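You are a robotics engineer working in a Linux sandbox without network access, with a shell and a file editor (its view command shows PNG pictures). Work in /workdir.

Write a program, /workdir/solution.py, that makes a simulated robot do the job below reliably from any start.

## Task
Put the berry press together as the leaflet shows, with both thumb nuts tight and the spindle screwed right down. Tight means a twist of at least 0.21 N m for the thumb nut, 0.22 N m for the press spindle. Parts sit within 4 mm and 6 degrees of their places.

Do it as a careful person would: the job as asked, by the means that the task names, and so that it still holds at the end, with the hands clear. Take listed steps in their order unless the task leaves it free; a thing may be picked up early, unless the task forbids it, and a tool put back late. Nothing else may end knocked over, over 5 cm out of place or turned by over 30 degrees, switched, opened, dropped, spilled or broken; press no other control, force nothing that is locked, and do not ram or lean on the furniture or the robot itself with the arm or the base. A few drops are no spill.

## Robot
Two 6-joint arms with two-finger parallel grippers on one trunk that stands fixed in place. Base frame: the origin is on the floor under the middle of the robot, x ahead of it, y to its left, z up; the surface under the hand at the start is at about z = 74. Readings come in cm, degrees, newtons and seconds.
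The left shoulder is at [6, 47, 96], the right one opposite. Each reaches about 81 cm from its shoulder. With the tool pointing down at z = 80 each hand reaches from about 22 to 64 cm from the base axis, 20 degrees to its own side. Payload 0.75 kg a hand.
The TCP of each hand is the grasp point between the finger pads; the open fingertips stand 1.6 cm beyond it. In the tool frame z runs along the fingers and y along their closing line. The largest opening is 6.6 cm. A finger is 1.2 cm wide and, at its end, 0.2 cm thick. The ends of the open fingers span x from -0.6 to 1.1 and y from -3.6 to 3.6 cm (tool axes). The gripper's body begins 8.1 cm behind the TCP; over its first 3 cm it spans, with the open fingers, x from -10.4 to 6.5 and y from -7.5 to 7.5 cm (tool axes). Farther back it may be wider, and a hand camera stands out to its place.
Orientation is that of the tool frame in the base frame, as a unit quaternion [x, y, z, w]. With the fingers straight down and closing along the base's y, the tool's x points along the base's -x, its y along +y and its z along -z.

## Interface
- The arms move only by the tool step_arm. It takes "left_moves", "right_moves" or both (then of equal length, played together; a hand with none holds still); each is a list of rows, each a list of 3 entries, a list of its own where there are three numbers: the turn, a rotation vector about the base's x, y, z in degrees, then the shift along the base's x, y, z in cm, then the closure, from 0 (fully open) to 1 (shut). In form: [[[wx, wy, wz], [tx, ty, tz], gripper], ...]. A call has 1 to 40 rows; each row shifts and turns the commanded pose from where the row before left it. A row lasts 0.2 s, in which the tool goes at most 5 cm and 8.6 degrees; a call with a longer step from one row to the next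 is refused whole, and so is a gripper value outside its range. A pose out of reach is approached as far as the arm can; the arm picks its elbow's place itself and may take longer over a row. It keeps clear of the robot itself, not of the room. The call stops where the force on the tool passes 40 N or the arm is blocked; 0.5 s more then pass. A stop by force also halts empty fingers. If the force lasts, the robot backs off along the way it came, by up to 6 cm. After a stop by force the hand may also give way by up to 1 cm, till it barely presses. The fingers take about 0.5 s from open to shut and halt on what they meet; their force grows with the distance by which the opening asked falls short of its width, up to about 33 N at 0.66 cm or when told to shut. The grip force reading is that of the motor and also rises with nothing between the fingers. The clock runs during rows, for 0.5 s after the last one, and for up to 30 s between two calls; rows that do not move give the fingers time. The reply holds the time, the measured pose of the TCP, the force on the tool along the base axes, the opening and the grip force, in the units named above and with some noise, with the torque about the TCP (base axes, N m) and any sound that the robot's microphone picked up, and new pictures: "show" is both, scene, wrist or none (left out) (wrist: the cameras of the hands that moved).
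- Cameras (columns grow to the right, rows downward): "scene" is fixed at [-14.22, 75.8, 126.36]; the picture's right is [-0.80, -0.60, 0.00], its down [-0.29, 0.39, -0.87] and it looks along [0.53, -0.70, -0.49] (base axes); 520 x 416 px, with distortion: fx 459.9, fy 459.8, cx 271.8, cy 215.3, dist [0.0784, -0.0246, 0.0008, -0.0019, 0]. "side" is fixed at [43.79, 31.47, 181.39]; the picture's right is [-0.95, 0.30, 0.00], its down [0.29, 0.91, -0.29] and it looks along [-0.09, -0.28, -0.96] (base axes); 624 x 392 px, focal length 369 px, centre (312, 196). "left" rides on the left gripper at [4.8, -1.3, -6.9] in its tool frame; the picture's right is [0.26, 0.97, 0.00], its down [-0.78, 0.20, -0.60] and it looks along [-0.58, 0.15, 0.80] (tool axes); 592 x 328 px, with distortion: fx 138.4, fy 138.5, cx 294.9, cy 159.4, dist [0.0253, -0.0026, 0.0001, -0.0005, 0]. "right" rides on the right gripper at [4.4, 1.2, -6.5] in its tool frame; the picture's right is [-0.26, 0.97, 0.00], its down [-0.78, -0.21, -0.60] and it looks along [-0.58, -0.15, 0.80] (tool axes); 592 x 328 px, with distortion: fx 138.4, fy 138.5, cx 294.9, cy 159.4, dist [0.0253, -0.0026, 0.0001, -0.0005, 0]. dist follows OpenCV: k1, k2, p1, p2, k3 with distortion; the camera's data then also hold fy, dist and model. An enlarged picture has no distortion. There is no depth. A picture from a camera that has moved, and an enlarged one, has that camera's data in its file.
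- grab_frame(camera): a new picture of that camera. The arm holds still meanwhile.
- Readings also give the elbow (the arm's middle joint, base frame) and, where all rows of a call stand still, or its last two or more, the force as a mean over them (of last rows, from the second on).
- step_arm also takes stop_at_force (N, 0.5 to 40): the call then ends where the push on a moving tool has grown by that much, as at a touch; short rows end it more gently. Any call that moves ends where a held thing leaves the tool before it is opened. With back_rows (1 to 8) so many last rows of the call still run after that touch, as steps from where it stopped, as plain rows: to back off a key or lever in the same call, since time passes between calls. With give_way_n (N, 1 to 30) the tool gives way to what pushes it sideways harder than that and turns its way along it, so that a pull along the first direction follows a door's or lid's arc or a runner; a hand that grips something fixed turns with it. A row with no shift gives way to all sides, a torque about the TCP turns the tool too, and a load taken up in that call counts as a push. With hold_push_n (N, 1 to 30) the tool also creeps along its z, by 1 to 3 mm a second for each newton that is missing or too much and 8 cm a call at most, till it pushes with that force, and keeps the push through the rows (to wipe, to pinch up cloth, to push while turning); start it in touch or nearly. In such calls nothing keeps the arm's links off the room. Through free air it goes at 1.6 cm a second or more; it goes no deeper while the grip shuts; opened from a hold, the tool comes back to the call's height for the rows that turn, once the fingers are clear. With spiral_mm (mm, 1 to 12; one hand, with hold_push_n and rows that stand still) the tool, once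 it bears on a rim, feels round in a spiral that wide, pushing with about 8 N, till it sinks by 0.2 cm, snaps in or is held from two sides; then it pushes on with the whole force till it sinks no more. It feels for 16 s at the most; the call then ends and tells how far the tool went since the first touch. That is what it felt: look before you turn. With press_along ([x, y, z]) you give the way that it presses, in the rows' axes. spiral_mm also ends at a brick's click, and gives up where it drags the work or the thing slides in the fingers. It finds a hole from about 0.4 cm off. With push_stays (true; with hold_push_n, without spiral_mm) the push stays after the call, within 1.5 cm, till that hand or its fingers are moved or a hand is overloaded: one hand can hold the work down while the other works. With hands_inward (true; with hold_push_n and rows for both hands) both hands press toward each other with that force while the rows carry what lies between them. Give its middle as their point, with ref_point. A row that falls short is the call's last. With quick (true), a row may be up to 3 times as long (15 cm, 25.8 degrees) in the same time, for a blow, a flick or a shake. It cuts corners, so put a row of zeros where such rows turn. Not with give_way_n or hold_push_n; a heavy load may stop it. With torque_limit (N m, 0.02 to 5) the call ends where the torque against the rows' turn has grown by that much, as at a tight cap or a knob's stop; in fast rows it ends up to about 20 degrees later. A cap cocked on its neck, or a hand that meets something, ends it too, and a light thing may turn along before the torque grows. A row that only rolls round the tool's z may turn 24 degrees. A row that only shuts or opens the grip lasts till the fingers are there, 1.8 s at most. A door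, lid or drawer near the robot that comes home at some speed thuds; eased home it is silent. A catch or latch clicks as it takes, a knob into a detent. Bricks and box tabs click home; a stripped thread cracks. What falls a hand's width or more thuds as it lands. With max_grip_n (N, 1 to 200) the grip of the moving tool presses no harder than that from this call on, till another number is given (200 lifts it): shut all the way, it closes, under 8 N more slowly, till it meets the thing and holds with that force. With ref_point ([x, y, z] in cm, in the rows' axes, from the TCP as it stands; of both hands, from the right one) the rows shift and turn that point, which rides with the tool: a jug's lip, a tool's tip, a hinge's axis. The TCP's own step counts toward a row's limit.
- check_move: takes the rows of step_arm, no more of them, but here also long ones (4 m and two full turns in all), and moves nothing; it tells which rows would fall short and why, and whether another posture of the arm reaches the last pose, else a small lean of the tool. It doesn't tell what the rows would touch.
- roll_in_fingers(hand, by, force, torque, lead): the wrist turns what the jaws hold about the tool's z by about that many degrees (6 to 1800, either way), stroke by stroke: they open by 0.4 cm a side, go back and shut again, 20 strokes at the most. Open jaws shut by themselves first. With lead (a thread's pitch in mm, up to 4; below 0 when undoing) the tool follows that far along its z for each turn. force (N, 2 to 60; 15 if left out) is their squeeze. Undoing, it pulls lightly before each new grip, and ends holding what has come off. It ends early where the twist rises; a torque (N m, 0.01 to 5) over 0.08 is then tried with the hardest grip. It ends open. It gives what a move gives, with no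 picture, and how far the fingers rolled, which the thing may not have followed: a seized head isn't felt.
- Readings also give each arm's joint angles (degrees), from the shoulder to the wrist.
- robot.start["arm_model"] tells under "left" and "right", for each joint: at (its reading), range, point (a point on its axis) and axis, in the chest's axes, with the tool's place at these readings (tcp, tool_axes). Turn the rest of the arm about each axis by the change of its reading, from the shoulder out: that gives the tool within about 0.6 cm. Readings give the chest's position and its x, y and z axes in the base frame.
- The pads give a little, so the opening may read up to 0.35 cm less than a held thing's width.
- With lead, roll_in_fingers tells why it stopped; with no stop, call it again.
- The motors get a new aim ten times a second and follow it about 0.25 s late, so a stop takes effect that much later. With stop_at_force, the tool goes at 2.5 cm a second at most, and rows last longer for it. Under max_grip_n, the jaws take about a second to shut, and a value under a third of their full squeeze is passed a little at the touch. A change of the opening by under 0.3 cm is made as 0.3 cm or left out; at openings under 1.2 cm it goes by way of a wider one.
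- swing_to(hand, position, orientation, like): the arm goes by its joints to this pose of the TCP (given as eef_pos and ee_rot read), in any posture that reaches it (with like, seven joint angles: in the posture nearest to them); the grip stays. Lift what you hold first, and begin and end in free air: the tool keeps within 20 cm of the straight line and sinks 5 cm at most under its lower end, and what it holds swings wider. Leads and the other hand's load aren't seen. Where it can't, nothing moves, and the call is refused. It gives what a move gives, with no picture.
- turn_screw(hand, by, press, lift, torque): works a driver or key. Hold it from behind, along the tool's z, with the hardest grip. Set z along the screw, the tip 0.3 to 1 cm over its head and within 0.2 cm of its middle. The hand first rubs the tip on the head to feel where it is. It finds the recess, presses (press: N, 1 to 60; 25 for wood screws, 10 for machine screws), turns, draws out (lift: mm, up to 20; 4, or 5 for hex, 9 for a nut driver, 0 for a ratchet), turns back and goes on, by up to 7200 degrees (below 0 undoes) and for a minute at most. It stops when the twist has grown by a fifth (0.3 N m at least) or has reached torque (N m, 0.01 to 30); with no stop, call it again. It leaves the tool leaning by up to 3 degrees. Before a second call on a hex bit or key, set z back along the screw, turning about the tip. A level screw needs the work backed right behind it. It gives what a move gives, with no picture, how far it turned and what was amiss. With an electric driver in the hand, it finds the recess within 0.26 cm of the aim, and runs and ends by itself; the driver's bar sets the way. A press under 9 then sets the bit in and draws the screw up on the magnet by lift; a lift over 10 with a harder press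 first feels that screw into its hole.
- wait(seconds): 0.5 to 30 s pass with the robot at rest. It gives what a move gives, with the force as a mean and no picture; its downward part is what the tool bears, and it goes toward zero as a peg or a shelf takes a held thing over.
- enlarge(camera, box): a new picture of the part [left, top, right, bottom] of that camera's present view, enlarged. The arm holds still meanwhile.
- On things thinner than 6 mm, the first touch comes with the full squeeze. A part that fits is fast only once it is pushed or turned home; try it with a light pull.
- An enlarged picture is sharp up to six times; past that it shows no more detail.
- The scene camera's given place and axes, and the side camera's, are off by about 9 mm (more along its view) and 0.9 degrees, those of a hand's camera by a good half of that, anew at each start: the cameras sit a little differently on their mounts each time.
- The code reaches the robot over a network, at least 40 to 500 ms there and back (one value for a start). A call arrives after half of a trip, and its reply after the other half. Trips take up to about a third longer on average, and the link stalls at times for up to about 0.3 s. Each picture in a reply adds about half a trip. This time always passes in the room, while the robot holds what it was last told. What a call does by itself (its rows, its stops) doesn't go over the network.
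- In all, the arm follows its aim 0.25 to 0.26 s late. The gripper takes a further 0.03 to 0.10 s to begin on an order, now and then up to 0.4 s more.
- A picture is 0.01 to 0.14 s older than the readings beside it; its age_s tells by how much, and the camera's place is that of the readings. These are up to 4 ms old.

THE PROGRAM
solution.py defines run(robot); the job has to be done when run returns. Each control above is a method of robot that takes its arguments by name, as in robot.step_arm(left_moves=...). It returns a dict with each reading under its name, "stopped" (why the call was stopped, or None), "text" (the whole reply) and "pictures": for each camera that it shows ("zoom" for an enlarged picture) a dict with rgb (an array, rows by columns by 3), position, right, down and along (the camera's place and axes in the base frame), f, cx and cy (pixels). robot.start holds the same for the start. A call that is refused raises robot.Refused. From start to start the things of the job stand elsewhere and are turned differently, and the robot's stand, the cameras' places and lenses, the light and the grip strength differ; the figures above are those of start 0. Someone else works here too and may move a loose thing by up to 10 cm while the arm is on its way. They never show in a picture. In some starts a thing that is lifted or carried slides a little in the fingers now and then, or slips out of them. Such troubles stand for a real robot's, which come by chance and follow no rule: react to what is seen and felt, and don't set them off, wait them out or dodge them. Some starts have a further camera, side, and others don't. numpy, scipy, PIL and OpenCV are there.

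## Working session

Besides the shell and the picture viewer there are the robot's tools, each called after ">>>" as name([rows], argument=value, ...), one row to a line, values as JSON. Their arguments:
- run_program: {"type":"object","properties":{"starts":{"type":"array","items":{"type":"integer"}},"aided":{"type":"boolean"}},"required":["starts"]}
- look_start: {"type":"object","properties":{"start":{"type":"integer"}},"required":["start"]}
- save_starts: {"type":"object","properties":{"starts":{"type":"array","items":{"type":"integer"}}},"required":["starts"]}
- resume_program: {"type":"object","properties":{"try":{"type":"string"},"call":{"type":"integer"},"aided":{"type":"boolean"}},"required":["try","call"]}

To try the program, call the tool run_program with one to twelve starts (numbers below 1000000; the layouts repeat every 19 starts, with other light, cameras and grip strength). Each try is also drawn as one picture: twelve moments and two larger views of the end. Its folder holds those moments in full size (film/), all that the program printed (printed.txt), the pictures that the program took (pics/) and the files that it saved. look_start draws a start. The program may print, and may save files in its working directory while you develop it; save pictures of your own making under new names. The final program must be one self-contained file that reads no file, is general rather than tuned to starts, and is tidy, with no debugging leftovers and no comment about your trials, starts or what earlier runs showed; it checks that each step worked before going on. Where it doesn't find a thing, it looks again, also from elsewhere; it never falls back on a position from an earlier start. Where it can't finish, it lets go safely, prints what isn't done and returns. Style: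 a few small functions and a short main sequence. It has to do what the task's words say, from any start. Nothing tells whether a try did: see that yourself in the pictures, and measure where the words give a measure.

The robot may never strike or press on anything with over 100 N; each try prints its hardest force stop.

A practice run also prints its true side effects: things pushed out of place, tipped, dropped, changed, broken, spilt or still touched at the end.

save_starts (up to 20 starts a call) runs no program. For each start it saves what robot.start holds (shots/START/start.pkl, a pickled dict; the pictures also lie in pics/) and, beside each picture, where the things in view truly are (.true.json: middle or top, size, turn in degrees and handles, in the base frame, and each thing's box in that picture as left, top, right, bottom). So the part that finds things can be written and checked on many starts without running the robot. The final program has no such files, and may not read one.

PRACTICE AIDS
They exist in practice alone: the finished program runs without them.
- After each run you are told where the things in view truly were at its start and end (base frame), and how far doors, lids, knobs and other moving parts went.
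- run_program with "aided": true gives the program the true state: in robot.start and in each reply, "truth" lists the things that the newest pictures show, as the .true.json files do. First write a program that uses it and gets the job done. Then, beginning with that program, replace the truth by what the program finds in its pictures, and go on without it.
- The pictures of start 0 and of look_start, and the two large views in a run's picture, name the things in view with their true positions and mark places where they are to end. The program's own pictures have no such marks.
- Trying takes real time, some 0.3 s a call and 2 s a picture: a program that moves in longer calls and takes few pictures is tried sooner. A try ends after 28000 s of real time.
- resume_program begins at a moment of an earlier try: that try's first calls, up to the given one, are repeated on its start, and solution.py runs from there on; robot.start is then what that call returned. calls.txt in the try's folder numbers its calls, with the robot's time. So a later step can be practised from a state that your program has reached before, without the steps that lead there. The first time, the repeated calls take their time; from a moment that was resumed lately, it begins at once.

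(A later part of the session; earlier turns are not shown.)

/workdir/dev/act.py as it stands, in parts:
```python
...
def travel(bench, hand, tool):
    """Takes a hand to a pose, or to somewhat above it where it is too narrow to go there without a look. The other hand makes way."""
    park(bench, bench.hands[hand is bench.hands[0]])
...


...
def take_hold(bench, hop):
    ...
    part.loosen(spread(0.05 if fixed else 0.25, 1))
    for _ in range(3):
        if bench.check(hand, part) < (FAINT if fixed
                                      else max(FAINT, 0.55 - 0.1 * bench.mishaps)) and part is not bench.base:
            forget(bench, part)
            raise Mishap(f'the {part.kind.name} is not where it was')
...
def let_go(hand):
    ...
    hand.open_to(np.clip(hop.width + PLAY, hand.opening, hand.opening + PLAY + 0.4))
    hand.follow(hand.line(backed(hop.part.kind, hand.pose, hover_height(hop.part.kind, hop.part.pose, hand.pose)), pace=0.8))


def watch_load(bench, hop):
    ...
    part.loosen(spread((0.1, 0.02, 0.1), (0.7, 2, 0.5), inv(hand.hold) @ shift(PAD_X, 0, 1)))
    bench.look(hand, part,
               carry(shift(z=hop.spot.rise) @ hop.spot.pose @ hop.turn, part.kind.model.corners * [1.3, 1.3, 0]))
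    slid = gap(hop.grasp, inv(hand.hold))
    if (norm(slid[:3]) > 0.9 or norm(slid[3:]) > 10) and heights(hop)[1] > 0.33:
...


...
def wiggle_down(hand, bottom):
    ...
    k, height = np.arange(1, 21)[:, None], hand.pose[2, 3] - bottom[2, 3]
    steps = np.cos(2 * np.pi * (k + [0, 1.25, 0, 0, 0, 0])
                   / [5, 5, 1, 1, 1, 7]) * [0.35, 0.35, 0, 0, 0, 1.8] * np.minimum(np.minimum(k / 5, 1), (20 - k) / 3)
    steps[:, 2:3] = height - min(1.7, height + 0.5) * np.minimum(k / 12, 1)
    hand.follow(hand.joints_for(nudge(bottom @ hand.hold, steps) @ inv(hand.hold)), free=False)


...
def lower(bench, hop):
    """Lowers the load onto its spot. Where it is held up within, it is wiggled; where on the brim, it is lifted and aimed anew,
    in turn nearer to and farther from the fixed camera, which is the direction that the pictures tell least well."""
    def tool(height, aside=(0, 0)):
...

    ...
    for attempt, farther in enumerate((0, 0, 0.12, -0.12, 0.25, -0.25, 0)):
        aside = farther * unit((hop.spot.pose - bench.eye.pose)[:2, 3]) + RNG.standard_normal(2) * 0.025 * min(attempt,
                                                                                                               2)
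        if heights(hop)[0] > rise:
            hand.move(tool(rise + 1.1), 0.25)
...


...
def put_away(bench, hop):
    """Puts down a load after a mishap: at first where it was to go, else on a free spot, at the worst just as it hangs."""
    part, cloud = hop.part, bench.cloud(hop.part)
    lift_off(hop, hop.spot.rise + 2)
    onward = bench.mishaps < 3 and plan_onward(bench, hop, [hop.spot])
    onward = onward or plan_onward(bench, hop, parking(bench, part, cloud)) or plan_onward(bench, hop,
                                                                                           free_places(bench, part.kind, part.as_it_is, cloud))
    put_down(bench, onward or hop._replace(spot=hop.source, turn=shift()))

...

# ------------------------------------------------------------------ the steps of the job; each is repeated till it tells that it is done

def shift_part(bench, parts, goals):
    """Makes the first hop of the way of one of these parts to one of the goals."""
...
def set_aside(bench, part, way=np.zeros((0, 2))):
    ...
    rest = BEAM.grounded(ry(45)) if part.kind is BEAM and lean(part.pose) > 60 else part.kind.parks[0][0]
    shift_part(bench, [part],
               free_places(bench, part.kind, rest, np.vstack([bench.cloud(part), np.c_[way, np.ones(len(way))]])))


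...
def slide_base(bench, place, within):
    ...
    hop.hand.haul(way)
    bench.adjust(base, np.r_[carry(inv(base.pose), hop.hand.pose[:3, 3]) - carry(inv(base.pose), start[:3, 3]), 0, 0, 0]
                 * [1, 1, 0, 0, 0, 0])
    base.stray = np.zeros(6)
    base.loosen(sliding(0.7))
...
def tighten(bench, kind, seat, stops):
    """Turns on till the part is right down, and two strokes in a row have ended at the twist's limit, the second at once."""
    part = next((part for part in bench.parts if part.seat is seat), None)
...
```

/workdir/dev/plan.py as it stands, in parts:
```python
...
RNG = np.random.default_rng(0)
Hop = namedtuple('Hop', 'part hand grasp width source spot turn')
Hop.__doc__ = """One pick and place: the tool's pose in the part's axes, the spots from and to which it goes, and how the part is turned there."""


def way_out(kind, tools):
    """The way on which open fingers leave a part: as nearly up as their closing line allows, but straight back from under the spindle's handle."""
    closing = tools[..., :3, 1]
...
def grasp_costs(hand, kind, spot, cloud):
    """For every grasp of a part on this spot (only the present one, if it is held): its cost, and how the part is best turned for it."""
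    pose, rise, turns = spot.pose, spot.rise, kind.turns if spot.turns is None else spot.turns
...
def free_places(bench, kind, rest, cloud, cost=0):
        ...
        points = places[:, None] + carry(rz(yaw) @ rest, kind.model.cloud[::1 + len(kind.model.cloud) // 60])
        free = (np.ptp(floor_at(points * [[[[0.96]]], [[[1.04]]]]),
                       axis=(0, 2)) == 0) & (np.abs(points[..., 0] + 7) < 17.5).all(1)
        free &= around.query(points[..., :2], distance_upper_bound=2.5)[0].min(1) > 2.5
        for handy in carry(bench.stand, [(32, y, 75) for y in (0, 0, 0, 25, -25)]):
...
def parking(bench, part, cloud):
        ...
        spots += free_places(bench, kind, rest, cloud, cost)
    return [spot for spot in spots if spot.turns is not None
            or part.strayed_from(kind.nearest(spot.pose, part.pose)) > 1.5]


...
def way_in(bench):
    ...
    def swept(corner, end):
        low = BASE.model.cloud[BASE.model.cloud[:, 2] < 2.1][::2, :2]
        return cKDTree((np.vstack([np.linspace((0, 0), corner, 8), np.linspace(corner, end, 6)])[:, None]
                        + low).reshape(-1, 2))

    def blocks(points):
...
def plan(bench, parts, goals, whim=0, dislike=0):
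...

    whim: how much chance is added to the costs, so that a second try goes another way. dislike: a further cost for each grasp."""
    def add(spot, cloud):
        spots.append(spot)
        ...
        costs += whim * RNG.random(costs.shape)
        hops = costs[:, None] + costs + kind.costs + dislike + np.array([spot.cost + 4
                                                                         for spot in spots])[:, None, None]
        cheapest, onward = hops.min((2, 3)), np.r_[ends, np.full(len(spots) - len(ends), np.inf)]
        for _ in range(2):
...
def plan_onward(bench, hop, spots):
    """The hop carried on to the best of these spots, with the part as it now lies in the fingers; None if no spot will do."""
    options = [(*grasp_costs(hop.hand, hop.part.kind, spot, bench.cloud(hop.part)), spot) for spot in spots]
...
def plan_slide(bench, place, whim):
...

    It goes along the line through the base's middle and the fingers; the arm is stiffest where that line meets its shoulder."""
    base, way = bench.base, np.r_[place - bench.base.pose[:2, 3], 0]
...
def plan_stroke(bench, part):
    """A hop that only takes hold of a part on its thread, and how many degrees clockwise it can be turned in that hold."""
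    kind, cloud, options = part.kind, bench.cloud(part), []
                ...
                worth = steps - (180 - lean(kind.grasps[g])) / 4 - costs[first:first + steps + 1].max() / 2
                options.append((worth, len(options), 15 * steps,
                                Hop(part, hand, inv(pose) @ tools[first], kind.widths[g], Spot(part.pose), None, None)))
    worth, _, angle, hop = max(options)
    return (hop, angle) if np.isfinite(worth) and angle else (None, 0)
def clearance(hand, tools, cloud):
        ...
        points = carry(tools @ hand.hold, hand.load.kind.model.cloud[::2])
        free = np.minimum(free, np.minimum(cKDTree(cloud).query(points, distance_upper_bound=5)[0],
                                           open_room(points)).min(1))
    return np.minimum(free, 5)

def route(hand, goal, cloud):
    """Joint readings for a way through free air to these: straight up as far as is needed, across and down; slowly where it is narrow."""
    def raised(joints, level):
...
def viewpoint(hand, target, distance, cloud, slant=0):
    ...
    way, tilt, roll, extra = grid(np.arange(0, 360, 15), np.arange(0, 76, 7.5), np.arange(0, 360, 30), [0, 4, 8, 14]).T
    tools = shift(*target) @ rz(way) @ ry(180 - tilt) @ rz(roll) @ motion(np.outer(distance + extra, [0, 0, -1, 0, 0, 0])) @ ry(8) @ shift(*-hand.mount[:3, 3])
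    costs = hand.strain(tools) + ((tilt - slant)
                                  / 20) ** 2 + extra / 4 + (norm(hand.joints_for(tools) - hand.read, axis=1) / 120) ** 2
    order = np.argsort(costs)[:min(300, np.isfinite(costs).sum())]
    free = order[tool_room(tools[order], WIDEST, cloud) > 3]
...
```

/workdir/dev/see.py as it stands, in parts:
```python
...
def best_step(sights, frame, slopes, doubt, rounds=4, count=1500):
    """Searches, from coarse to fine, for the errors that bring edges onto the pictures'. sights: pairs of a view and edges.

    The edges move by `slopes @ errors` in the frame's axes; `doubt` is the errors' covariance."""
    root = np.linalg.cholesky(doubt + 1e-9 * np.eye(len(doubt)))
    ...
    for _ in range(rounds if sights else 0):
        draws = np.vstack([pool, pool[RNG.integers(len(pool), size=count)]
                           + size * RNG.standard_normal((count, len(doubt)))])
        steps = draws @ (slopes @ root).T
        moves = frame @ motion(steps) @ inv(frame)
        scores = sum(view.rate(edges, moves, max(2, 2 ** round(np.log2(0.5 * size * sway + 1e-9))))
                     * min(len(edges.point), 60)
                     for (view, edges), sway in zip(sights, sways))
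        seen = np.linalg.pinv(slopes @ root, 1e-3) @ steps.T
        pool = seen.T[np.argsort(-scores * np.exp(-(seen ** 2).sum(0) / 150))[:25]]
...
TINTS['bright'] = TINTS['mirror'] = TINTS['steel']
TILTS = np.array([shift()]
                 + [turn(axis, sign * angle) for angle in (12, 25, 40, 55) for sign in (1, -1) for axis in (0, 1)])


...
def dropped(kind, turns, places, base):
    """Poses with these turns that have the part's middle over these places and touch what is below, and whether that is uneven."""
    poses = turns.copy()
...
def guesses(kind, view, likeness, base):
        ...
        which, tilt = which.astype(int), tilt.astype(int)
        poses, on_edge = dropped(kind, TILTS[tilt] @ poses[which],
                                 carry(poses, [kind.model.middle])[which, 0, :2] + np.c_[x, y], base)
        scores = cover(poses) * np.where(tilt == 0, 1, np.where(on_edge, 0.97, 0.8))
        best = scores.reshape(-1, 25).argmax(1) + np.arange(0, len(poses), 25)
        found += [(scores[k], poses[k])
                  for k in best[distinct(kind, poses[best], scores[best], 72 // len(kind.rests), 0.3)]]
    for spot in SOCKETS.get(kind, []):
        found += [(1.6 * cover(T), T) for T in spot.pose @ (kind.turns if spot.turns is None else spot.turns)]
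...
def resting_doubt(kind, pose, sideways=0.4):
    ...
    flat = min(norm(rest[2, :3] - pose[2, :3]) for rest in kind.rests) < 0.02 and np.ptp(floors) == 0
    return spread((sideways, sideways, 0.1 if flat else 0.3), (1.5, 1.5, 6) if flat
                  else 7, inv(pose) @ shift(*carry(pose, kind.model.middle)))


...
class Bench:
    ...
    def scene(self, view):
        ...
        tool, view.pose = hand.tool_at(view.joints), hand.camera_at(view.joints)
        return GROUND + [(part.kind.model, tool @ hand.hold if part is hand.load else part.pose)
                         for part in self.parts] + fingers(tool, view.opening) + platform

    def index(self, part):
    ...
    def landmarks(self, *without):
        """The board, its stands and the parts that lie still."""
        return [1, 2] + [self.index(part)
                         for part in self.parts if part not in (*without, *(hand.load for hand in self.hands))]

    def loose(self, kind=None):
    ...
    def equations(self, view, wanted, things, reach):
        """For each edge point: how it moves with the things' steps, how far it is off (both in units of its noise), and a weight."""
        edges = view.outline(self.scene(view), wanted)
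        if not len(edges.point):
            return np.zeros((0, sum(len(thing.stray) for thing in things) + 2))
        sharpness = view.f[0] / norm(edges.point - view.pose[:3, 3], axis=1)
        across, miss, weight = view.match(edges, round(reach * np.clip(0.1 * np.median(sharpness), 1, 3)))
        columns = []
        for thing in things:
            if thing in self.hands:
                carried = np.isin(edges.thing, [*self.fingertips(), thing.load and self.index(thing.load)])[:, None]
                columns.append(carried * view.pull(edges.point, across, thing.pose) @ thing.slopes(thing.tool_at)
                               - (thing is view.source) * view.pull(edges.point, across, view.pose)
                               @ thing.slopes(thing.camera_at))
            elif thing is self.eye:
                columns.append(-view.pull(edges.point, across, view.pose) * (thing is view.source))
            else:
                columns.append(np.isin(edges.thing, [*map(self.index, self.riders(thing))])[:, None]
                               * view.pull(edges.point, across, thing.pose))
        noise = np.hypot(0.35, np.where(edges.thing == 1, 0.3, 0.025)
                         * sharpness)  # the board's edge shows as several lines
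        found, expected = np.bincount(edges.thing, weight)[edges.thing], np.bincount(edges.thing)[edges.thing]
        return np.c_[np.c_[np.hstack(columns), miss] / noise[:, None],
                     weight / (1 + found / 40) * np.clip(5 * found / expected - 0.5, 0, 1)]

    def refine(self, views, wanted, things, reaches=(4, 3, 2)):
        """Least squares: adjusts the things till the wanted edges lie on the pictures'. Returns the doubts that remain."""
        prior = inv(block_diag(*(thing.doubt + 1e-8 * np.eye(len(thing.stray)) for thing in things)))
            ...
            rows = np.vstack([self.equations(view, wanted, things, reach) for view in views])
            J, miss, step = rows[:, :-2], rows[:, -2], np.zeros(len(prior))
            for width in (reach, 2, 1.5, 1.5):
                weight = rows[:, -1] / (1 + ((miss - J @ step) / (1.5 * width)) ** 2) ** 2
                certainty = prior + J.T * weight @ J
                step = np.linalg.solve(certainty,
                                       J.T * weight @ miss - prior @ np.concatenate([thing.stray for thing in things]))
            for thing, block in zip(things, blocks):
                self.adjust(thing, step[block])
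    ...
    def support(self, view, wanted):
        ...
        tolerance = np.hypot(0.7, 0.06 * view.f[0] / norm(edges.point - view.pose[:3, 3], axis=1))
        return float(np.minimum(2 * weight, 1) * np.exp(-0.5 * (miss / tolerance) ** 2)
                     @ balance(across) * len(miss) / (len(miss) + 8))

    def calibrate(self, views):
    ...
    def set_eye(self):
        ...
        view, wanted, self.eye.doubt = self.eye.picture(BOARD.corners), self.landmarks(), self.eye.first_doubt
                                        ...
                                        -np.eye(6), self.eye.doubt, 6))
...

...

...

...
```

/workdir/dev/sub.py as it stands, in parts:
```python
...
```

```bash
cd /workdir/dev; cat > /tmp/tidy2.py <<'EOF'
import sys; sys.path.insert(0,'/workdir/dev')
from sub import sub
f='plan.py'
sub(f,'''Hop = namedtuple('Hop', 'part hand grasp width source spot turn')
Hop.__doc__ = """One pick and place: the tool's pose in the part's axes, the spots from and to which it goes, and how the part is turned there."""
''','''
# One pick and place. grasp: the tool's pose in the part's axes. The part goes from source to spot and is turned there.
Hop = namedtuple('Hop', 'part hand grasp width source spot turn')
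''')
sub(f,'''    """The way on which open fingers leave a part: as nearly up as their closing line allows, but straight back from under the spindle's handle."""''',
'''    """How open fingers leave a part: as nearly up as their closing line allows, or back from under a handle."""''')
sub(f,'''    """For every grasp of a part on this spot (only the present one, if it is held): its cost, and how the part is best turned for it."""''',
'''    """For every grasp of a part on this spot (if it is held, for the present one): its cost, and the best turn."""''')
sub(f,'''        free = (np.ptp(floor_at(points * [[[[0.96]]], [[[1.04]]]]),
                       axis=(0, 2)) == 0) & (np.abs(points[..., 0] + 7) < 17.5).all(1)
''','''        level = np.ptp(floor_at(np.array([0.96 * points, 1.04 * points])), axis=(0, 2)) == 0
        free = level & (np.abs(points[..., 0] + 7) < 17.5).all(1)
''')
sub(f,'''    return [spot for spot in spots if spot.turns is not None
            or part.strayed_from(kind.nearest(spot.pose, part.pose)) > 1.5]
''','''    return [spot for spot in spots
            if spot.turns is not None or part.strayed_from(kind.nearest(spot.pose, part.pose)) > 1.5]
''')
sub(f,'''        return cKDTree((np.vstack([np.linspace((0, 0), corner, 8), np.linspace(corner, end, 6)])[:, None]
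                        + low).reshape(-1, 2))
''','''        track = np.vstack([np.linspace((0, 0), corner, 8), np.linspace(corner, end, 6)])
        return cKDTree((track[:, None] + low).reshape(-1, 2))
''')
sub(f,'''    whim: how much chance is added to the costs, so that a second try goes another way. dislike: a further cost for each grasp."""''',
'''    whim: how much chance is added to the costs, so that a second try goes another way.
    dislike: a further cost for each grasp."""''')
sub(f,'''        hops = costs[:, None] + costs + kind.costs + dislike + np.array([spot.cost + 4
                                                                         for spot in spots])[:, None, None]
''','''        fares = np.array([spot.cost + 4 for spot in spots])
        hops = costs[:, None] + costs + kind.costs + dislike + fares[:, None, None]
''')
sub(f,'''    """The hop carried on to the best of these spots, with the part as it now lies in the fingers; None if no spot will do."""''',
'''    """The hop carried on to the best of these spots, with the part as it now lies in the fingers, or None."""''')
sub(f,'''    It goes along the line through the base's middle and the fingers; the arm is stiffest where that line meets its shoulder."""''',
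'''    It goes along the line through its middle and the fingers; the arm is stiffest if its shoulder is on that line."""''')
sub(f,'''    """A hop that only takes hold of a part on its thread, and how many degrees clockwise it can be turned in that hold."""''',
'''    """A hop that only takes hold of a part on its thread, and how many degrees clockwise that hold can turn it."""''')
sub(f,'''                options.append((worth, len(options), 15 * steps,
                                Hop(part, hand, inv(pose) @ tools[first], kind.widths[g], Spot(part.pose), None, None)))
''','''                hop = Hop(part, hand, inv(pose) @ tools[first], kind.widths[g], Spot(part.pose), None, None)
                options.append((worth, len(options), 15 * steps, hop))
''')
sub(f,'''        free = np.minimum(free, np.minimum(cKDTree(cloud).query(points, distance_upper_bound=5)[0],
                                           open_room(points)).min(1))
''','''        nearest = cKDTree(cloud).query(points, distance_upper_bound=5)[0]
        free = np.minimum(free, np.minimum(nearest, open_room(points)).min(1))
''')
sub(f,'''    """Joint readings for a way through free air to these: straight up as far as is needed, across and down; slowly where it is narrow."""''',
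'''    """Joint readings for a way to these: up as far as is needed, across and down; slowly where it is narrow."""''')
sub(f,'''    tools = shift(*target) @ rz(way) @ ry(180 - tilt) @ rz(roll) @ motion(np.outer(distance + extra, [0, 0, -1, 0, 0, 0])) @ ry(8) @ shift(*-hand.mount[:3, 3])
    costs = hand.strain(tools) + ((tilt - slant)
                                  / 20) ** 2 + extra / 4 + (norm(hand.joints_for(tools) - hand.read, axis=1) / 120) ** 2
''','''    back = motion(np.outer(distance + extra, [0, 0, -1, 0, 0, 0]))
    tools = shift(*target) @ rz(way) @ ry(180 - tilt) @ rz(roll) @ back @ ry(8) @ shift(*-hand.mount[:3, 3])
    far = norm(hand.joints_for(tools) - hand.read, axis=1)
    costs = hand.strain(tools) + ((tilt - slant) / 20) ** 2 + extra / 4 + (far / 120) ** 2
''')

f='see.py'
sub(f,'''    """Searches, from coarse to fine, for the errors that bring edges onto the pictures'. sights: pairs of a view and edges.

    The edges move by `slopes @ errors` in the frame's axes; `doubt` is the errors' covariance."""''',
'''    """Searches, from coarse to fine, for the errors that bring edges onto the pictures'.

    sights: pairs of a view and edges, which move by `slopes @ errors` in the frame's axes. doubt: their covariance."""''')
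sub(f,'''        draws = np.vstack([pool, pool[RNG.integers(len(pool), size=count)]
                           + size * RNG.standard_normal((count, len(doubt)))])
        steps = draws @ (slopes @ root).T
        moves = frame @ motion(steps) @ inv(frame)
        scores = sum(view.rate(edges, moves, max(2, 2 ** round(np.log2(0.5 * size * sway + 1e-9))))
                     * min(len(edges.point), 60)
                     for (view, edges), sway in zip(sights, sways))
''','''        draws = pool[RNG.integers(len(pool), size=count)] + size * RNG.standard_normal((count, len(doubt)))
        steps = np.vstack([pool, draws]) @ (slopes @ root).T
        moves = frame @ motion(steps) @ inv(frame)
        slacks = [max(2, 2 ** round(np.log2(0.5 * size * sway + 1e-9))) for sway in sways]
        scores = sum(view.rate(edges, moves, slack) * min(len(edges.point), 60)
                     for (view, edges), slack in zip(sights, slacks))
''')
sub(f,'''TILTS = np.array([shift()]
                 + [turn(axis, sign * angle) for angle in (12, 25, 40, 55) for sign in (1, -1) for axis in (0, 1)])
''','''TILTS = np.array([shift(), *(turn(axis, sign * angle) for angle, sign, axis in grid([12, 25, 40, 55], [1, -1], [0, 1]))])
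''')
sub(f,'''    """Poses with these turns that have the part's middle over these places and touch what is below, and whether that is uneven."""''',
'''    """Poses of a part let down, with these turns, over these places, and whether what it lies on is uneven."""''')
sub(f,'''        poses, on_edge = dropped(kind, TILTS[tilt] @ poses[which],
                                 carry(poses, [kind.model.middle])[which, 0, :2] + np.c_[x, y], base)
''','''        middles = carry(poses, [kind.model.middle])[which, 0, :2] + np.c_[x, y]
        poses, on_edge = dropped(kind, TILTS[tilt] @ poses[which], middles, base)
''')
sub(f,'''        found += [(scores[k], poses[k])
                  for k in best[distinct(kind, poses[best], scores[best], 72 // len(kind.rests), 0.3)]]
''','''        best = best[distinct(kind, poses[best], scores[best], 72 // len(kind.rests), 0.3)]
        found += zip(scores[best], poses[best])
''')
sub(f,'''    return spread((sideways, sideways, 0.1 if flat else 0.3), (1.5, 1.5, 6) if flat
                  else 7, inv(pose) @ shift(*carry(pose, kind.model.middle)))
''','''    height, turns = (0.1, (1.5, 1.5, 6)) if flat else (0.3, 7)
    return spread((sideways, sideways, height), turns, inv(pose) @ shift(*carry(pose, kind.model.middle)))
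''')
sub(f,'''        return GROUND + [(part.kind.model, tool @ hand.hold if part is hand.load else part.pose)
                         for part in self.parts] + fingers(tool, view.opening) + platform
''','''        parts = [(part.kind.model, tool @ hand.hold if part is hand.load else part.pose) for part in self.parts]
        return GROUND + parts + fingers(tool, view.opening) + platform
''')
sub(f,'''        return [1, 2] + [self.index(part)
                         for part in self.parts if part not in (*without, *(hand.load for hand in self.hands))]
''','''        without += tuple(hand.load for hand in self.hands)
        return [1, 2] + [self.index(part) for part in self.parts if part not in without]
''')
sub(f,'''        """For each edge point: how it moves with the things' steps, how far it is off (both in units of its noise), and a weight."""''',
'''        """For each edge point: how it moves with the things' steps, its miss (both over its noise), and a weight."""''')
sub(f,'''                carried = np.isin(edges.thing, [*self.fingertips(), thing.load and self.index(thing.load)])[:, None]
                columns.append(carried * view.pull(edges.point, across, thing.pose) @ thing.slopes(thing.tool_at)
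                               - (thing is view.source) * view.pull(edges.point, across, view.pose)
                               @ thing.slopes(thing.camera_at))
            elif thing is self.eye:
                columns.append(-view.pull(edges.point, across, view.pose) * (thing is view.source))
            else:
                columns.append(np.isin(edges.thing, [*map(self.index, self.riders(thing))])[:, None]
                               * view.pull(edges.point, across, thing.pose))
        noise = np.hypot(0.35, np.where(edges.thing == 1, 0.3, 0.025)
                         * sharpness)  # the board's edge shows as several lines
        found, expected = np.bincount(edges.thing, weight)[edges.thing], np.bincount(edges.thing)[edges.thing]
        return np.c_[np.c_[np.hstack(columns), miss] / noise[:, None],
                     weight / (1 + found / 40) * np.clip(5 * found / expected - 0.5, 0, 1)]
''','''                carried = np.isin(edges.thing, [*self.fingertips(), thing.load and self.index(thing.load)])[:, None]
                by_tool = carried * view.pull(edges.point, across, thing.pose) @ thing.slopes(thing.tool_at)
                columns.append(by_tool + (thing is view.source) * by_camera @ thing.slopes(thing.camera_at))
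            elif thing is self.eye:
                columns.append((thing is view.source) * by_camera)
            else:
                carried = np.isin(edges.thing, [*map(self.index, self.riders(thing))])[:, None]
                columns.append(carried * view.pull(edges.point, across, thing.pose))
        blur = np.where(edges.thing == 1, 0.3, 0.025)  # the board's edge shows as several lines
        noise = np.hypot(0.35, blur * sharpness)
        found, expected = np.bincount(edges.thing, weight)[edges.thing], np.bincount(edges.thing)[edges.thing]
        weight = weight / (1 + found / 40) * np.clip(5 * found / expected - 0.5, 0, 1)
        return np.c_[np.c_[np.hstack(columns), miss] / noise[:, None], weight]
''')
sub(f,'''        columns = []
        for thing in things:
''','''        columns, by_camera = [], -view.pull(edges.point, across, view.pose)
        for thing in things:
''')
sub(f,'''        """Least squares: adjusts the things till the wanted edges lie on the pictures'. Returns the doubts that remain."""''',
'''        """Least squares: adjusts the things till the wanted edges lie on the pictures'. Returns the doubts left."""''')
sub(f,'''            J, miss, step = rows[:, :-2], rows[:, -2], np.zeros(len(prior))
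''','''            J, miss, step = rows[:, :-2], rows[:, -2], np.zeros(len(prior))
            stray = np.concatenate([thing.stray for thing in things])
''')
sub(f,'''                step = np.linalg.solve(certainty,
                                       J.T * weight @ miss - prior @ np.concatenate([thing.stray for thing in things]))
''','''                step = np.linalg.solve(certainty, J.T * weight @ miss - prior @ stray)
''')
sub(f,'''        return float(np.minimum(2 * weight, 1) * np.exp(-0.5 * (miss / tolerance) ** 2)
                     @ balance(across) * len(miss) / (len(miss) + 8))
''','''        borne_out = np.minimum(2 * weight, 1) * np.exp(-0.5 * (miss / tolerance) ** 2)
        return float(borne_out @ balance(across) * len(miss) / (len(miss) + 8))
''')
sub(f,'''        self.adjust(self.eye, best_step([(view, view.outline(self.scene(view), wanted))], view.pose,
                                        -np.eye(6), self.eye.doubt, 6))
        self.refine([view], wanted, [self.eye])
        views = [view] + [self.eye.picture(points)
                          for points in (self.base.corners, np.vstack([part.corners for part in self.parts[1:11]]))]
''','''        edges = view.outline(self.scene(view), wanted)
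        self.adjust(self.eye, best_step([(view, edges)], view.pose, -np.eye(6), self.eye.doubt, 6))
        self.refine([view], wanted, [self.eye])
        standing = np.vstack([part.corners for part in self.parts[1:11]])
        views = [view, self.eye.picture(self.base.corners), self.eye.picture(standing)]
''')
sub(f,'''        """Searches for a hand's errors or a part's pose; casts wider, by one more doubt after the other, till the support is enough."""''',
'''        """Searches for a hand's errors or a part's pose, with ever wider doubt till the support is enough."""''')
sub(f,'''        things, tried = self.hands + self.parts, []
''','''        things, tried, is_hand = self.hands + self.parts, [], thing in self.hands
''')
sub(f,'''            frame, slopes = (views[0].pose,
                             -thing.slopes(thing.camera_at)) if thing in self.hands else (thing.pose, np.eye(6))
            self.adjust(thing, best_step(sights, frame, slopes, thing.doubt,
                                         *((6, 2500) if tried or np.trace(doubt) > 150 else (3, 600))))
''','''            frame, slopes = (views[0].pose, -thing.slopes(thing.camera_at)) if is_hand else (thing.pose, np.eye(6))
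            rounds, count = (6, 2500) if tried or np.trace(doubt) > 150 else (3, 600)
            self.adjust(thing, best_step(sights, frame, slopes, thing.doubt, rounds, count))
''')
sub(f,'''            supports = np.array([self.support(view, wanted) for view in views]) * (thing in self.hands
                                                                                   or np.clip(1.3 - thing.sunk, 0, 1))
            support = counts @ supports / max(counts.sum(), 1)
            tried.append((support - min(thing.stray @ np.linalg.solve(doubt, thing.stray) / 300, 0.15),
                          support, [dict(vars(other)) for other in things]))
''','''            possible = 1 if is_hand else np.clip(1.3 - thing.sunk, 0, 1)
            supports = possible * np.array([self.support(view, wanted) for view in views])
            support = counts @ supports / max(counts.sum(), 1)
            surprise = min(thing.stray @ np.linalg.solve(doubt, thing.stray) / 300, 0.15)
            tried.append((support - surprise, support, [dict(vars(other)) for other in things]))
''')
sub(f,'''        """How much each pixel looks like each stuff of this kind of part; it counts little on known things and far from the board."""''',
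'''        """How much each pixel looks like each stuff of this kind of part; little on known things and far off."""''')
sub(f,'''            return cover * views[0].rate(views[0].outline(GROUND + [(kind.model, pose)], [len(GROUND)], 6),
                                         nudges, 4).max()
''','''            edges = views[0].outline(GROUND + [(kind.model, pose)], [len(GROUND)], 6)
            return cover * views[0].rate(edges, nudges, 4).max()
''')
sub(f,'''        return np.vstack([STANDS.cloud, carry(self.stand, PLATFORM_EDGE)]
                         + [part.cloud for part in self.parts if part not in without])
''','''        clouds = [part.cloud for part in self.parts if part not in without]
        return np.vstack([STANDS.cloud, carry(self.stand, PLATFORM_EDGE), *clouds])
''')
sub(f,'''        self.pin(hand, views, self.landmarks(part, *press * bool(shaky)),
                 [hand.first_doubt * (k / 6) ** 2 for k in range(1, 7)], 0.4)
''','''        widenings = [hand.first_doubt * (k / 6) ** 2 for k in range(1, 7)]
        self.pin(hand, views, self.landmarks(part, *(press if shaky else [])), widenings, 0.4)
''')

f='act.py'
sub(f,'''    """Takes a hand to a pose, or to somewhat above it where it is too narrow to go there without a look. The other hand makes way."""''',
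'''    """Takes a hand to a pose, or to somewhat above it where that is too narrow to go blind. The other makes way."""''')
sub(f,'''    for _ in range(3):
        if bench.check(hand, part) < (FAINT if fixed
                                      else max(FAINT, 0.55 - 0.1 * bench.mishaps)) and part is not bench.base:
''','''    needed = FAINT if fixed else max(FAINT, 0.55 - 0.1 * bench.mishaps)
    for _ in range(3):
        if bench.check(hand, part) < needed and part is not bench.base:
''')
sub(f,'''    hand.follow(hand.line(backed(hop.part.kind, hand.pose, hover_height(hop.part.kind, hop.part.pose, hand.pose)), pace=0.8))
''','''    height = hover_height(hop.part.kind, hop.part.pose, hand.pose)
    hand.follow(hand.line(backed(hop.part.kind, hand.pose, height), pace=0.8))
''')
sub(f,'''    bench.look(hand, part,
               carry(shift(z=hop.spot.rise) @ hop.spot.pose @ hop.turn, part.kind.model.corners * [1.3, 1.3, 0]))
''','''    brim = carry(shift(z=hop.spot.rise) @ hop.spot.pose @ hop.turn, part.kind.model.corners * [1.3, 1.3, 0])
    bench.look(hand, part, brim)
''')
sub(f,'''    steps = np.cos(2 * np.pi * (k + [0, 1.25, 0, 0, 0, 0])
                   / [5, 5, 1, 1, 1, 7]) * [0.35, 0.35, 0, 0, 0, 1.8] * np.minimum(np.minimum(k / 5, 1), (20 - k) / 3)
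''','''    waves = np.cos(2 * np.pi * (k + [0, 1.25, 0, 0, 0, 0]) / [5, 5, 1, 1, 1, 7])
    steps = waves * [0.35, 0.35, 0, 0, 0, 1.8] * np.minimum(np.minimum(k / 5, 1), (20 - k) / 3)
''')
sub(f,'''    """Lowers the load onto its spot. Where it is held up within, it is wiggled; where on the brim, it is lifted and aimed anew,
    in turn nearer to and farther from the fixed camera, which is the direction that the pictures tell least well."""''',
'''    """Lowers the load onto its spot. Held up within, it is wiggled; held up on the brim, it is lifted and aimed anew.

    The new aims lie nearer to and farther from the fixed camera, the direction that the pictures tell least well."""''')
sub(f,'''        aside = farther * unit((hop.spot.pose - bench.eye.pose)[:2, 3]) + RNG.standard_normal(2) * 0.025 * min(attempt,
                                                                                                               2)
''','''        scatter = RNG.standard_normal(2) * 0.025 * min(attempt, 2)
        aside = farther * unit((hop.spot.pose - bench.eye.pose)[:2, 3]) + scatter
''')
sub(f,'''    """Puts down a load after a mishap: at first where it was to go, else on a free spot, at the worst just as it hangs."""''',
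'''    """Puts down a load after a mishap: where it was to go, else on a free spot, at the worst just as it hangs."""''')
sub(f,'''    onward = bench.mishaps < 3 and plan_onward(bench, hop, [hop.spot])
    onward = onward or plan_onward(bench, hop, parking(bench, part, cloud)) or plan_onward(bench, hop,
                                                                                           free_places(bench, part.kind, part.as_it_is, cloud))
''','''    onward = (bench.mishaps < 3 and plan_onward(bench, hop, [hop.spot])
              or plan_onward(bench, hop, parking(bench, part, cloud))
              or plan_onward(bench, hop, free_places(bench, part.kind, part.as_it_is, cloud)))
''')
sub(f,'''# ------------------------------------------------------------------ the steps of the job; each is repeated till it tells that it is done
''','''# ------------------------------------------------------------------ the steps of the job
# Each is repeated till it tells that it is done.
''')
sub(f,'''    shift_part(bench, [part],
               free_places(bench, part.kind, rest, np.vstack([bench.cloud(part), np.c_[way, np.ones(len(way))]])))
''','''    taken = np.vstack([bench.cloud(part), np.c_[way, np.ones(len(way))]])
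    shift_part(bench, [part], free_places(bench, part.kind, rest, taken))
''')
sub(f,'''    bench.adjust(base, np.r_[carry(inv(base.pose), hop.hand.pose[:3, 3]) - carry(inv(base.pose), start[:3, 3]), 0, 0, 0]
                 * [1, 1, 0, 0, 0, 0])
''','''    x, y, _ = (hop.hand.pose - start)[:3, 3] @ base.pose[:3, :3]
    bench.adjust(base, np.array([x, y, 0, 0, 0, 0]))
''')
sub(f,'''    """Turns on till the part is right down, and two strokes in a row have ended at the twist's limit, the second at once."""''',
'''    """Turns till the part is right down and two strokes in a row have met the twist's limit, the second at once."""''')
EOF
python /tmp/tidy2.py; awk 'length>120 {print FILENAME": "FNR": "length}' core.py world.py arm.py plan.py see.py act.py main.py; cat offl2.py | head -60; cat o36.py | head -40
```

```text
see.py: 37: 121
import os; os.environ['OMP_NUM_THREADS']=os.environ['OPENBLAS_NUM_THREADS']='1'
from offl import *
from see import *
class Fake:
    def __init__(s,n): s.start=pickle.load(open(f'/workdir/shots/{n}/start.pkl','rb'))
def parts_of(s):
    out=[Part(BASE,shift(),0)]
    for t in truth(s):
        k=KIND[t['name']]; c=np.array(t['centre'])-[*B[s],75.2]; R=rz(t['yaw']+(90 if k in(HOOP,BEAM) else 0))
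        if k is SPINDLE and t['tilt']: R=R@rx(t['tilt'])
        elif t['tilt']: R=(rx(t['tilt']*-np.sign(c[1])) if abs(c[1])>38 else ry(-t['tilt']))@R
        out.append(Part(k,shift(*c)@R@shift(*-k.model.middle),0))
    return out
def bench_of(s):
    b=Bench.__new__(Bench); base=shift(-B[s][0],-B[s][1],-75.2); b.hands=[Hand(Fake(s),h,base) for h in('left','right')]; b.parts=parts_of(s); b.base=b.parts[0]
    b.seats={kind: [Spot(place, rise, on=b.base, turns=ANY_WAY if kind is SPINDLE else None) for place in places] for kind, (places, rise) in SEATS.items()}
    return b
def tell(hop):
    if hop is None: return ' NONE'
    part=hop.part; u,v=part.pose@hop.grasp,(hop.spot.pose@hop.turn)@hop.grasp; q=hop.hand.joints_for(v)
    return f" {hop.hand.side[0].upper()}{hop.width*10:.0f}/{180-lean(u):.0f}"+(f">{180-lean(v):.0f}" if abs(lean(u)-lean(v))>3 else '')+(f"e{q[2]:.0f}" if q[2]<33 else '')+(f"p{q[4]:.0f}" if q[4]<25 else '')
if __name__=='__main__':
 only=[a for a in sys.argv[1:] if not a.isdigit()]
 for s in (int(a) for a in sys.argv[1:] if a.isdigit()):
    t0=time.time(); b=bench_of(s); stops,blockers,way=way_in(b); line=f'{s} {B[s]} {stops[0]} {stops[1]}'
    for p in blockers:
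        hop=plan(b,[p],free_places(b,p.kind,p.kind.parks[0][0] if lean(p.pose)<60 or p.kind is not BEAM else BEAM.grounded(ry(45)),np.vstack([b.cloud(p),np.c_[way,np.ones(len(way))]]),0)); line+=' '+p.kind.name+tell(hop)
        if hop: p.pose=hop.spot.pose@hop.turn
    def slide(place,within):
        t=''
        for _ in range(6):
            if norm(place-b.base.pose[:2,3])<within: break
            hop,w=plan_slide(b,place,0); t+=tell(hop)+f'{w[:2]}'
            if not hop: break
            for p in b.riders(b.base): p.pose=shift(*w)@p.pose
        return t
    line+=' BASE'+slide(stops[0],1)+slide(stops[1],1)
    for kind,seats in b.seats.items():
        if not only or kind.name in only:
          line+=f' {kind.name.upper()}:'
          for seat in filling_order(b,kind):
            for n in range(5):
              parts=b.loose(kind); goals=[seat]
              if kind is BEAM and lean(parts[0].pose)>60: goals=free_places(b,BEAM,BEAM.grounded(ry(45)),b.cloud(*parts),0)
              hop=plan(b,parts,goals); line+=tell(hop)
              if hop is None: break
              part=hop.part; part.pose=(hop.spot.pose@hop.turn)
              if hop.spot is seat: part.seat=hop.spot; line+=f'#{seats.index(hop.spot)}'; break
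              elif hop.spot in goals: part.pose=shift(*part.middle[:2])@rz(np.degrees(np.arctan2(-part.pose[0,1],part.pose[1,1])))
        for x,p in zip([x for x in seats if not any(p.seat is x for p in b.parts)],b.loose(kind)): p.seat,p.pose=x,x.pose
    line+=' BACK'+slide(np.zeros(2),4)
    print(line,f'{time.time()-t0:.0f}s',flush=True)
# regression of the part search on the stored wide views of the first survey
from lab import *
import glob,re
for s in sys.argv[1:]:
    d=f'/workdir/runs/038_start{s}/'; L.start=int(s); first=int(re.search(r'\[(\d+) \d+s\] PLAN',open(d+'log.txt').read())[1])
    for f in sorted(glob.glob(d+'st/*.pkl')):
        n=int(f[-8:-4])
        if not 14<n<=first: continue
        b,views,*more=restore(f); L.truth=pickle.load(open(f[:-4]+'.truth','rb'))
        if more and isinstance(more[0],Kind): jobs=[(more[0],views)]
        elif more and more[0] is None: jobs=[(k,views[-1:]) for k in dict.fromkeys(missing(b))]
        else: continue
        for k,vs in jobs:
            import see; see.RNG=np.random.default_rng(0)
            q,p=b.identify(vs,k)
            e=norm([float(x) for x in re.search(r'\[(.*?)\]',true_of(p))[1].split()]) if p and true_of(p) else -1
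            print(s,n,k.name,len(vs),f'{q:.2f} {e:.2f}',flush=True)
```

```bash
cd /workdir/dev; python - <<'EOF'
from sub import sub
sub('see.py','''TILTS = np.array([shift(), *(turn(axis, sign * angle) for angle, sign, axis in grid([12, 25, 40, 55], [1, -1], [0, 1]))])
''','''TILTS = np.array([shift(), *(turn(axis, way * angle) for angle, way, axis in grid([12, 25, 40, 55], [1, -1], [0, 1]))])
''')
EOF
rm -rf /tmp/olddev; cp -r /workdir/dev /tmp/olddev; cp /tmp/prewrap/*.py /tmp/olddev/; cat o23.py; cat lab.py; grep -n "sys.path\|/workdir/dev" offl.py lab.py ld.py | head
```

```text
import os; os.environ['OMP_NUM_THREADS']=os.environ['OPENBLAS_NUM_THREADS']='1'
import sys,glob,re; from lab import *
cv2.setNumThreads(1)
def truths(run):
    out={}
    for line in open(f'/workdir/runs/{run}/log.txt'):
        m=re.match(r'\[(\d+) .*look .* at \[(.*?)\] lean.*true-est \[(.*?)\]',line)
        if m: out[int(m[1])]=np.array(m[2].split(),float)+np.array(m[3].split(),float)
    return out
def replay(run,only=None,every=1):
    T=truths(run); files=sorted(glob.glob(f'/workdir/runs/{run}/st/*.pkl')); res=[]
    for k,(f0,f) in enumerate(zip(files,files[1:])):
        n=int(f[-8:-4])
        if n not in T or (only and n not in only) or (not only and k%every): continue
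        b,v,i=(*restore(f),None)[:3]
        if not isinstance(i,int) or len(v)<3: continue
        b0=restore(f0)[0]; p=b.parts[i]; hand=v[0].source; h0=b0.hands[b.hands.index(hand)]; old=p.middle-T[n]
        if len(b0.parts)!=len(b.parts): continue
        p0=b0.parts[i]; read=hand.read; hand.errors,hand.doubt,hand.read=h0.errors,h0.doubt,h0.read; post=p.pose
        if hand.load is p:
            if h0.load is p0: hand.hold,p.doubt=h0.hold,p0.doubt
            else: hand.hold,p.doubt=inv(hand.hop.grasp),0; p.loosen(spread((0.15, 0.05, 0.15), (2, 2, 1.5), inv(hand.hold) @ shift(PAD_X, 0, 1)))
            p.loosen(spread((0.1, 0.02, 0.1), (0.7, 2, 0.5), inv(hand.hold) @ shift(PAD_X, 0, 1)))
        elif h0.load is p0 or norm(p0.middle-p.middle)>3 or p.seat: p.pose=shift(*T[n]-p.middle+RNG.normal(0,.07,3))@p.pose; p.doubt=0; p.loosen(spread((.1,.1,.2),2))
        else: p.pose,p.doubt=p0.pose,p0.doubt; p.loosen(spread(.25,1))
        P=float(os.environ.get('P',0)); R=np.random.default_rng(n); u=R.uniform(-1,1,3)*P
        if hand.load is p: pin=shift(PAD_X,0,1); hand.hold=pin@shift(u[0],0,u[1]*.6)@ry(10*u[2])@inv(pin)@hand.hold
        elif not p.seat and p.kind is not STAVE and norm(p.middle[:2]-b.base.middle[:2])>10: p.pose=shift(*p.middle)@shift(u[0],u[1])@rz(10*u[2])@shift(*-p.middle)@p.pose
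        hand.moved_to(read); hand.moved_to(read); b.base.loosen(sliding(.05))
        q=list(v[:2]); hand.picture=lambda *a:q.pop(0); b.eye.picture=lambda *a:v[2]
        t=time.process_time(); r=b.look(hand,p); t=time.process_time()-t
        s=[b.support(x,[i+3]) for x in v]; e=p.middle-T[n]; res.append((n,norm(old),norm(e),s[1],s[2],t,hand.load is p))
        if only or norm(e)>.35: print(run,n,p.kind.name,'held' if hand.load is p else 'free',old,'->',e,np.round(s,2),flush=True)
    return np.array(res)
if __name__=='__main__':
    exec(os.environ.get('X',''))
    allr=[]
    for a in sys.argv[1:]:
        run,_,ns=a.partition(':'); allr.append(replay(os.environ.get('RUN','034')+'_start'+run,[int(x) for x in ns.split(',')] if ns else None,int(os.environ.get('EVERY',1))))
    r=np.vstack(allr); np.save(os.environ.get("OUT","/tmp/r.npy"),r); print(len(r),'old rms %.3f new rms %.3f median %.3f/%.3f  >.3: %d/%d  support %.3f %.3f  t %.2f'%(np.sqrt((r[:,1]**2).mean()),np.sqrt((r[:,2]**2).mean()),np.median(r[:,1]),np.median(r[:,2]),(r[:,1]>.3).sum(),(r[:,2]>.3).sum(),r[:,3].mean(),r[:,4].mean(),r[:,5].mean()))
from main import *
import pickle,time,os,sys,functools,traceback
np.set_printoptions(precision=2,suppress=True,linewidth=220)
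KINDS={k.name:k for k in [*SEATS,BASE]}; KIND={'oak stave':STAVE,'basket hoop':HOOP,'press ram':RAM,'hollow post':POST,'press beam':BEAM,'thumb nut':NUT,'press spindle':SPINDLE}
BASES={0:(45,7),7:(45,7),10:(45,7),1:(45,2),11:(45,2),2:(50,-8),3:(40,-8),15:(40,-8),4:(40,2),5:(40,2),8:(40,2),6:(55,-3),9:(45,-13),16:(45,-13),12:(45,-3),13:(45,-3),14:(55,2),17:(55,2),18:(45,-8)}
class L: n=0; t=0; truth=[]; robot=None; bench=None; k=0; f=None; start=0; last={}
def log(*a):
    if L.f is None: L.f=open('log.txt','a')
    print(f'[{L.n} {L.t:.0f}s]',*a,file=L.f,flush=True)
class Rec:
    def __init__(s,robot):
        s.r=robot; s.start=robot.start; s.Refused=robot.Refused; L.robot=s; L.truth=robot.start.get('truth',[])
        L.start=int(os.getcwd().split('start')[-1])
    def __getattr__(s,n):
        f=getattr(s.r,n)
        def g(**k):
            r=f(**k); L.n+=1; L.t=r.get('t',L.t); L.truth=r.get('truth') or L.truth
            if 't' in r: L.last=r
            if r.get('stopped'): log('STOPPED',r['stopped'])
            for line in r.get('text','').split('\n'):
                if 'sound' in line.lower() or 'heard' in line.lower(): log('SOUND',line)
            return r
        return g
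def true_of(part):
    T=L.truth['things'] if isinstance(L.truth,dict) else L.truth
    c=[(np.array(t['centre'])-[*BASES[L.start%19],75.2]-part.middle,t) for t in T if KIND.get(t['name']) is part.kind and 'centre' in t]
    if not c: return ''
    d,t=min(c,key=lambda x:norm(x[0])); return f"true-est {d} tilt {t['tilt']} yaw {t['yaw']}"
class Pk(pickle.Pickler):
    def persistent_id(s,o):
        if isinstance(o,Kind): return ('kind',o.name)
        if o is L.robot and o is not None: return ('robot',)
        if isinstance(o,type) and issubclass(o,Exception) and o is not np.linalg.LinAlgError: return ('exc',o is Mishap)
class Up(pickle.Unpickler):
    def persistent_load(s,p): return KINDS[p[1]] if p[0]=='kind' else (Mishap if p[1] or not L.robot else L.robot.Refused) if p[0]=='exc' else L.robot
    def find_class(s,m,n): return globals()[n] if n in globals() and not m.startswith(('numpy','scipy')) else super().find_class(m,n)
class Box: pass
def dump(o,name):
    mod=sys.modules.setdefault(Bench.__module__,Box())
    for c in (Bench,Eye,Hand,Part,View,Spot,Hop,Edges): setattr(mod,c.__name__,c)
    with open(name,'wb') as f: Pk(f).dump(o)
def load(name): return Up(open(name,'rb')).load()
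def checkpoint(bench,*more): dump((L.n,bench,*more),f'ck{L.n}.pkl'); log('CHECKPOINT')
def draw(bench,view,wanted=None,s=1):
    sc=bench.scene(view); e=view.outline(sc,wanted if wanted is not None else range(1,len(GROUND)+len(bench.parts)+2),4)
    im=cv2.resize(np.clip(view.rgb,0,255).astype(np.uint8),None,fx=s,fy=s,interpolation=cv2.INTER_CUBIC)
    if len(e.point):
        _,miss,w=view.match(e,4)
        for p,m,ww in zip((view.project(e.point)+.5)*s-.5,miss,w):
            cv2.circle(im,(int(round(p[0])),int(round(p[1]))),1 if s>1 or view.f[0]>200 else 0,(0,255,0) if abs(m)<max(1.2,view.f[0]/250) and ww>.3 else (255,0,0),-1)
    return im
def wrap(owner,name,after=None,before=None):
    f=globals()[name] if owner is None else getattr(owner,name)
    @functools.wraps(f)
    def g(*a,**k):
        pre=before(*a,**k) if before else None
        r=f(*a,**k)
        if after: after(r,pre,*a,**k)
        return r
    if owner is None: globals()[name]=g
    else: setattr(owner,name,g)
SEEN=[]
def snap(bench,tag=''):
    os.makedirs('ov',exist_ok=True)
    if SEEN:
        im=np.hstack([cv2.resize(x,(x.shape[1]*328//x.shape[0],328),interpolation=cv2.INTER_AREA) for x in (draw(bench,v) for v in SEEN[-3:])]); cv2.putText(im,f'{L.n} {tag}',(5,322),0,.5,(255,255,0),1)
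        cv2.imwrite(f'ov/{L.n:04d}.jpg',im[...,::-1])
    SEEN.clear()
def slim(v):
    import copy
    w=copy.copy(v); w.maps={}; w.rgb=np.clip(v.rgb+.5,0,255).astype(np.uint8); return w
def keep(bench,views,*more):
    os.makedirs('st',exist_ok=True)
    for h in (*bench.hands,bench.eye): h.lens.rgb=None; h.lens.valid=None
    dump((bench,[slim(v) for v in views],*more),f'st/{L.n:04d}.pkl'); pickle.dump(L.truth,open(f'st/{L.n:04d}.truth','wb'))
def restore(name):
    b,views,*more=load(name)
    for v in views: v.rgb=v.rgb.astype(np.float32)
    return (b,views,*more)
def instrument():
    for c in Hand,Eye: wrap(c,'picture',lambda r,pre,*a,**k:([v.maps.clear() for v in SEEN[:-2]],SEEN.append(r)))
    wrap(Bench,'set_eye',lambda r,pre,b:(log(f'eye q{r:.2f}',gap(pre,b.eye.pose),gap(shift(),b.base.pose)),keep(b,SEEN[-3:]),snap(b)),lambda b:b.eye.pose)
    def looked(r,pre,b,hand,part=None,*a,**k):
        r=max(b.support(v,[b.index(part)]) for v in r[1:]) if part else 0
        log(f'look {hand.side[0]} b{L.bearing:.2f} q{r:.2f} hand',gap(pre[0],hand.pose),*([part.kind.name,gap(pre[1],part.pose),'at',part.middle,f'lean {lean(part.pose):.1f}',true_of(part)] if part else []),'base',gap(shift(),b.base.pose)[[0,1,5]])
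        keep(b,SEEN[-3:],b.parts.index(part) if part else None); snap(b,f'q{r:.2f}')
    wrap(Bench,'look',looked,lambda b,hand,part=None,*a,**k:(hand.pose,part.pose if part else None))
    def ident(r,pre,b,views,kind):
        view=views[0]
        if r[1] is None or len(views)<2: return
        log(f'identify {kind.name} q{r[0]:.2f}',r[1].middle,f'lean {lean(r[1].pose):.0f}',true_of(r[1])); keep(b,views,kind)
        b.parts.append(r[1]); os.makedirs('ov',exist_ok=True); cv2.imwrite(f'ov/{L.n:04d}i.jpg',np.hstack([cv2.resize(x,(x.shape[1]*328//x.shape[0],328)) for x in (draw(b,v,[b.index(r[1])]) for v in views)])[...,::-1]); b.parts.pop()
    wrap(Bench,'identify',ident)
    wrap(Bench,'pin',lambda r,pre,b,t,v,w,wi,en:log(f'pin {t.side if t in b.hands else t.kind.name} q{r:.2f}',gap(pre,t.pose)) if wi and (r<.35 or norm(gap(pre,t.pose)[:3])>1) else 0,lambda b,t,*a:t.pose)
    wrap(Bench,'pin',lambda r,pre,b,t,*a:setattr(L,'bearing',r) if t in b.hands else 0)
    def fol(r,pre,h,path,*a,**k):
        log(f'  follow {len(path)} miss',gap(h.tool_at(path[-1]),h.pose),'F',h.force.round(1),'M',L.last.get(h.side+'_ft_torque'),'lead',h.lead[1:3],*(['foot',h.load.pose[:3,3]] if h.load else []))
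    wrap(Hand,'follow',fol)
    wrap(Hand,'haul',lambda r,pre,h,way:log('HAUL',way,gap(pre,h.pose),'F',h.force.round(1),h.opening),lambda h,*a:h.pose)
    wrap(Hand,'send',lambda r,pre,h,rows,*a,**k:log('   send',h.pose[:3,3],'F',h.force.round(1),h.opening) if len(rows)==3 else 0)
    wrap(Hand,'open_to',lambda r,pre,h,o,*a,**k:log(f'  open {o:.2f} -> {h.opening} F{L.last[h.side+"_grasp_force"]}',gap(pre,h.pose)),lambda h,*a,**k:h.pose)
    def planned(r,pre,b,parts,goals,*a,**k):
        log('PLAN',parts[0].kind.name,*((r.part.middle,r.hand.side,r.width,f'tilt {180-lean(r.part.pose@r.grasp):.0f}>{180-lean((r.spot.pose@r.turn)@r.grasp):.0f} to',(r.spot.pose@r.turn)[:3,3],r.hand.joints_for((r.spot.pose@r.turn)@r.grasp).round()) if r else ['NONE']))
    wrap(None,'plan',planned)
    wrap(None,'plan_stroke',lambda r,pre,b,p:log('STROKE',p.kind.name,p.pose[:3,3],r[1],*([r[0].hand.side,f'tilt {180-lean(r[0].grasp):.0f}'] if r[0] else [])))
    wrap(None,'turn_once',lambda r,pre,b,p,m:log('TURNED',r))
    wrap(None,'forget',lambda r,pre,b,p:log('FORGET',p.kind.name,p.middle,true_of(p)))
    init=Mishap.__init__
    Mishap.__init__=lambda s,*a:(init(s,*a),log('MISHAP',*a))[0]
def resume(robot,path):
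    Rec(robot); L.n,*r=load('/workdir/runs/'+path); return r
def guarded(f):
    @functools.wraps(f)
    def g(robot):
        instrument()
        try: f(robot)
        except SystemExit: pass
        except Exception: t=traceback.format_exc(); log(t); print('CRASH',t[-350:])
    return g
```

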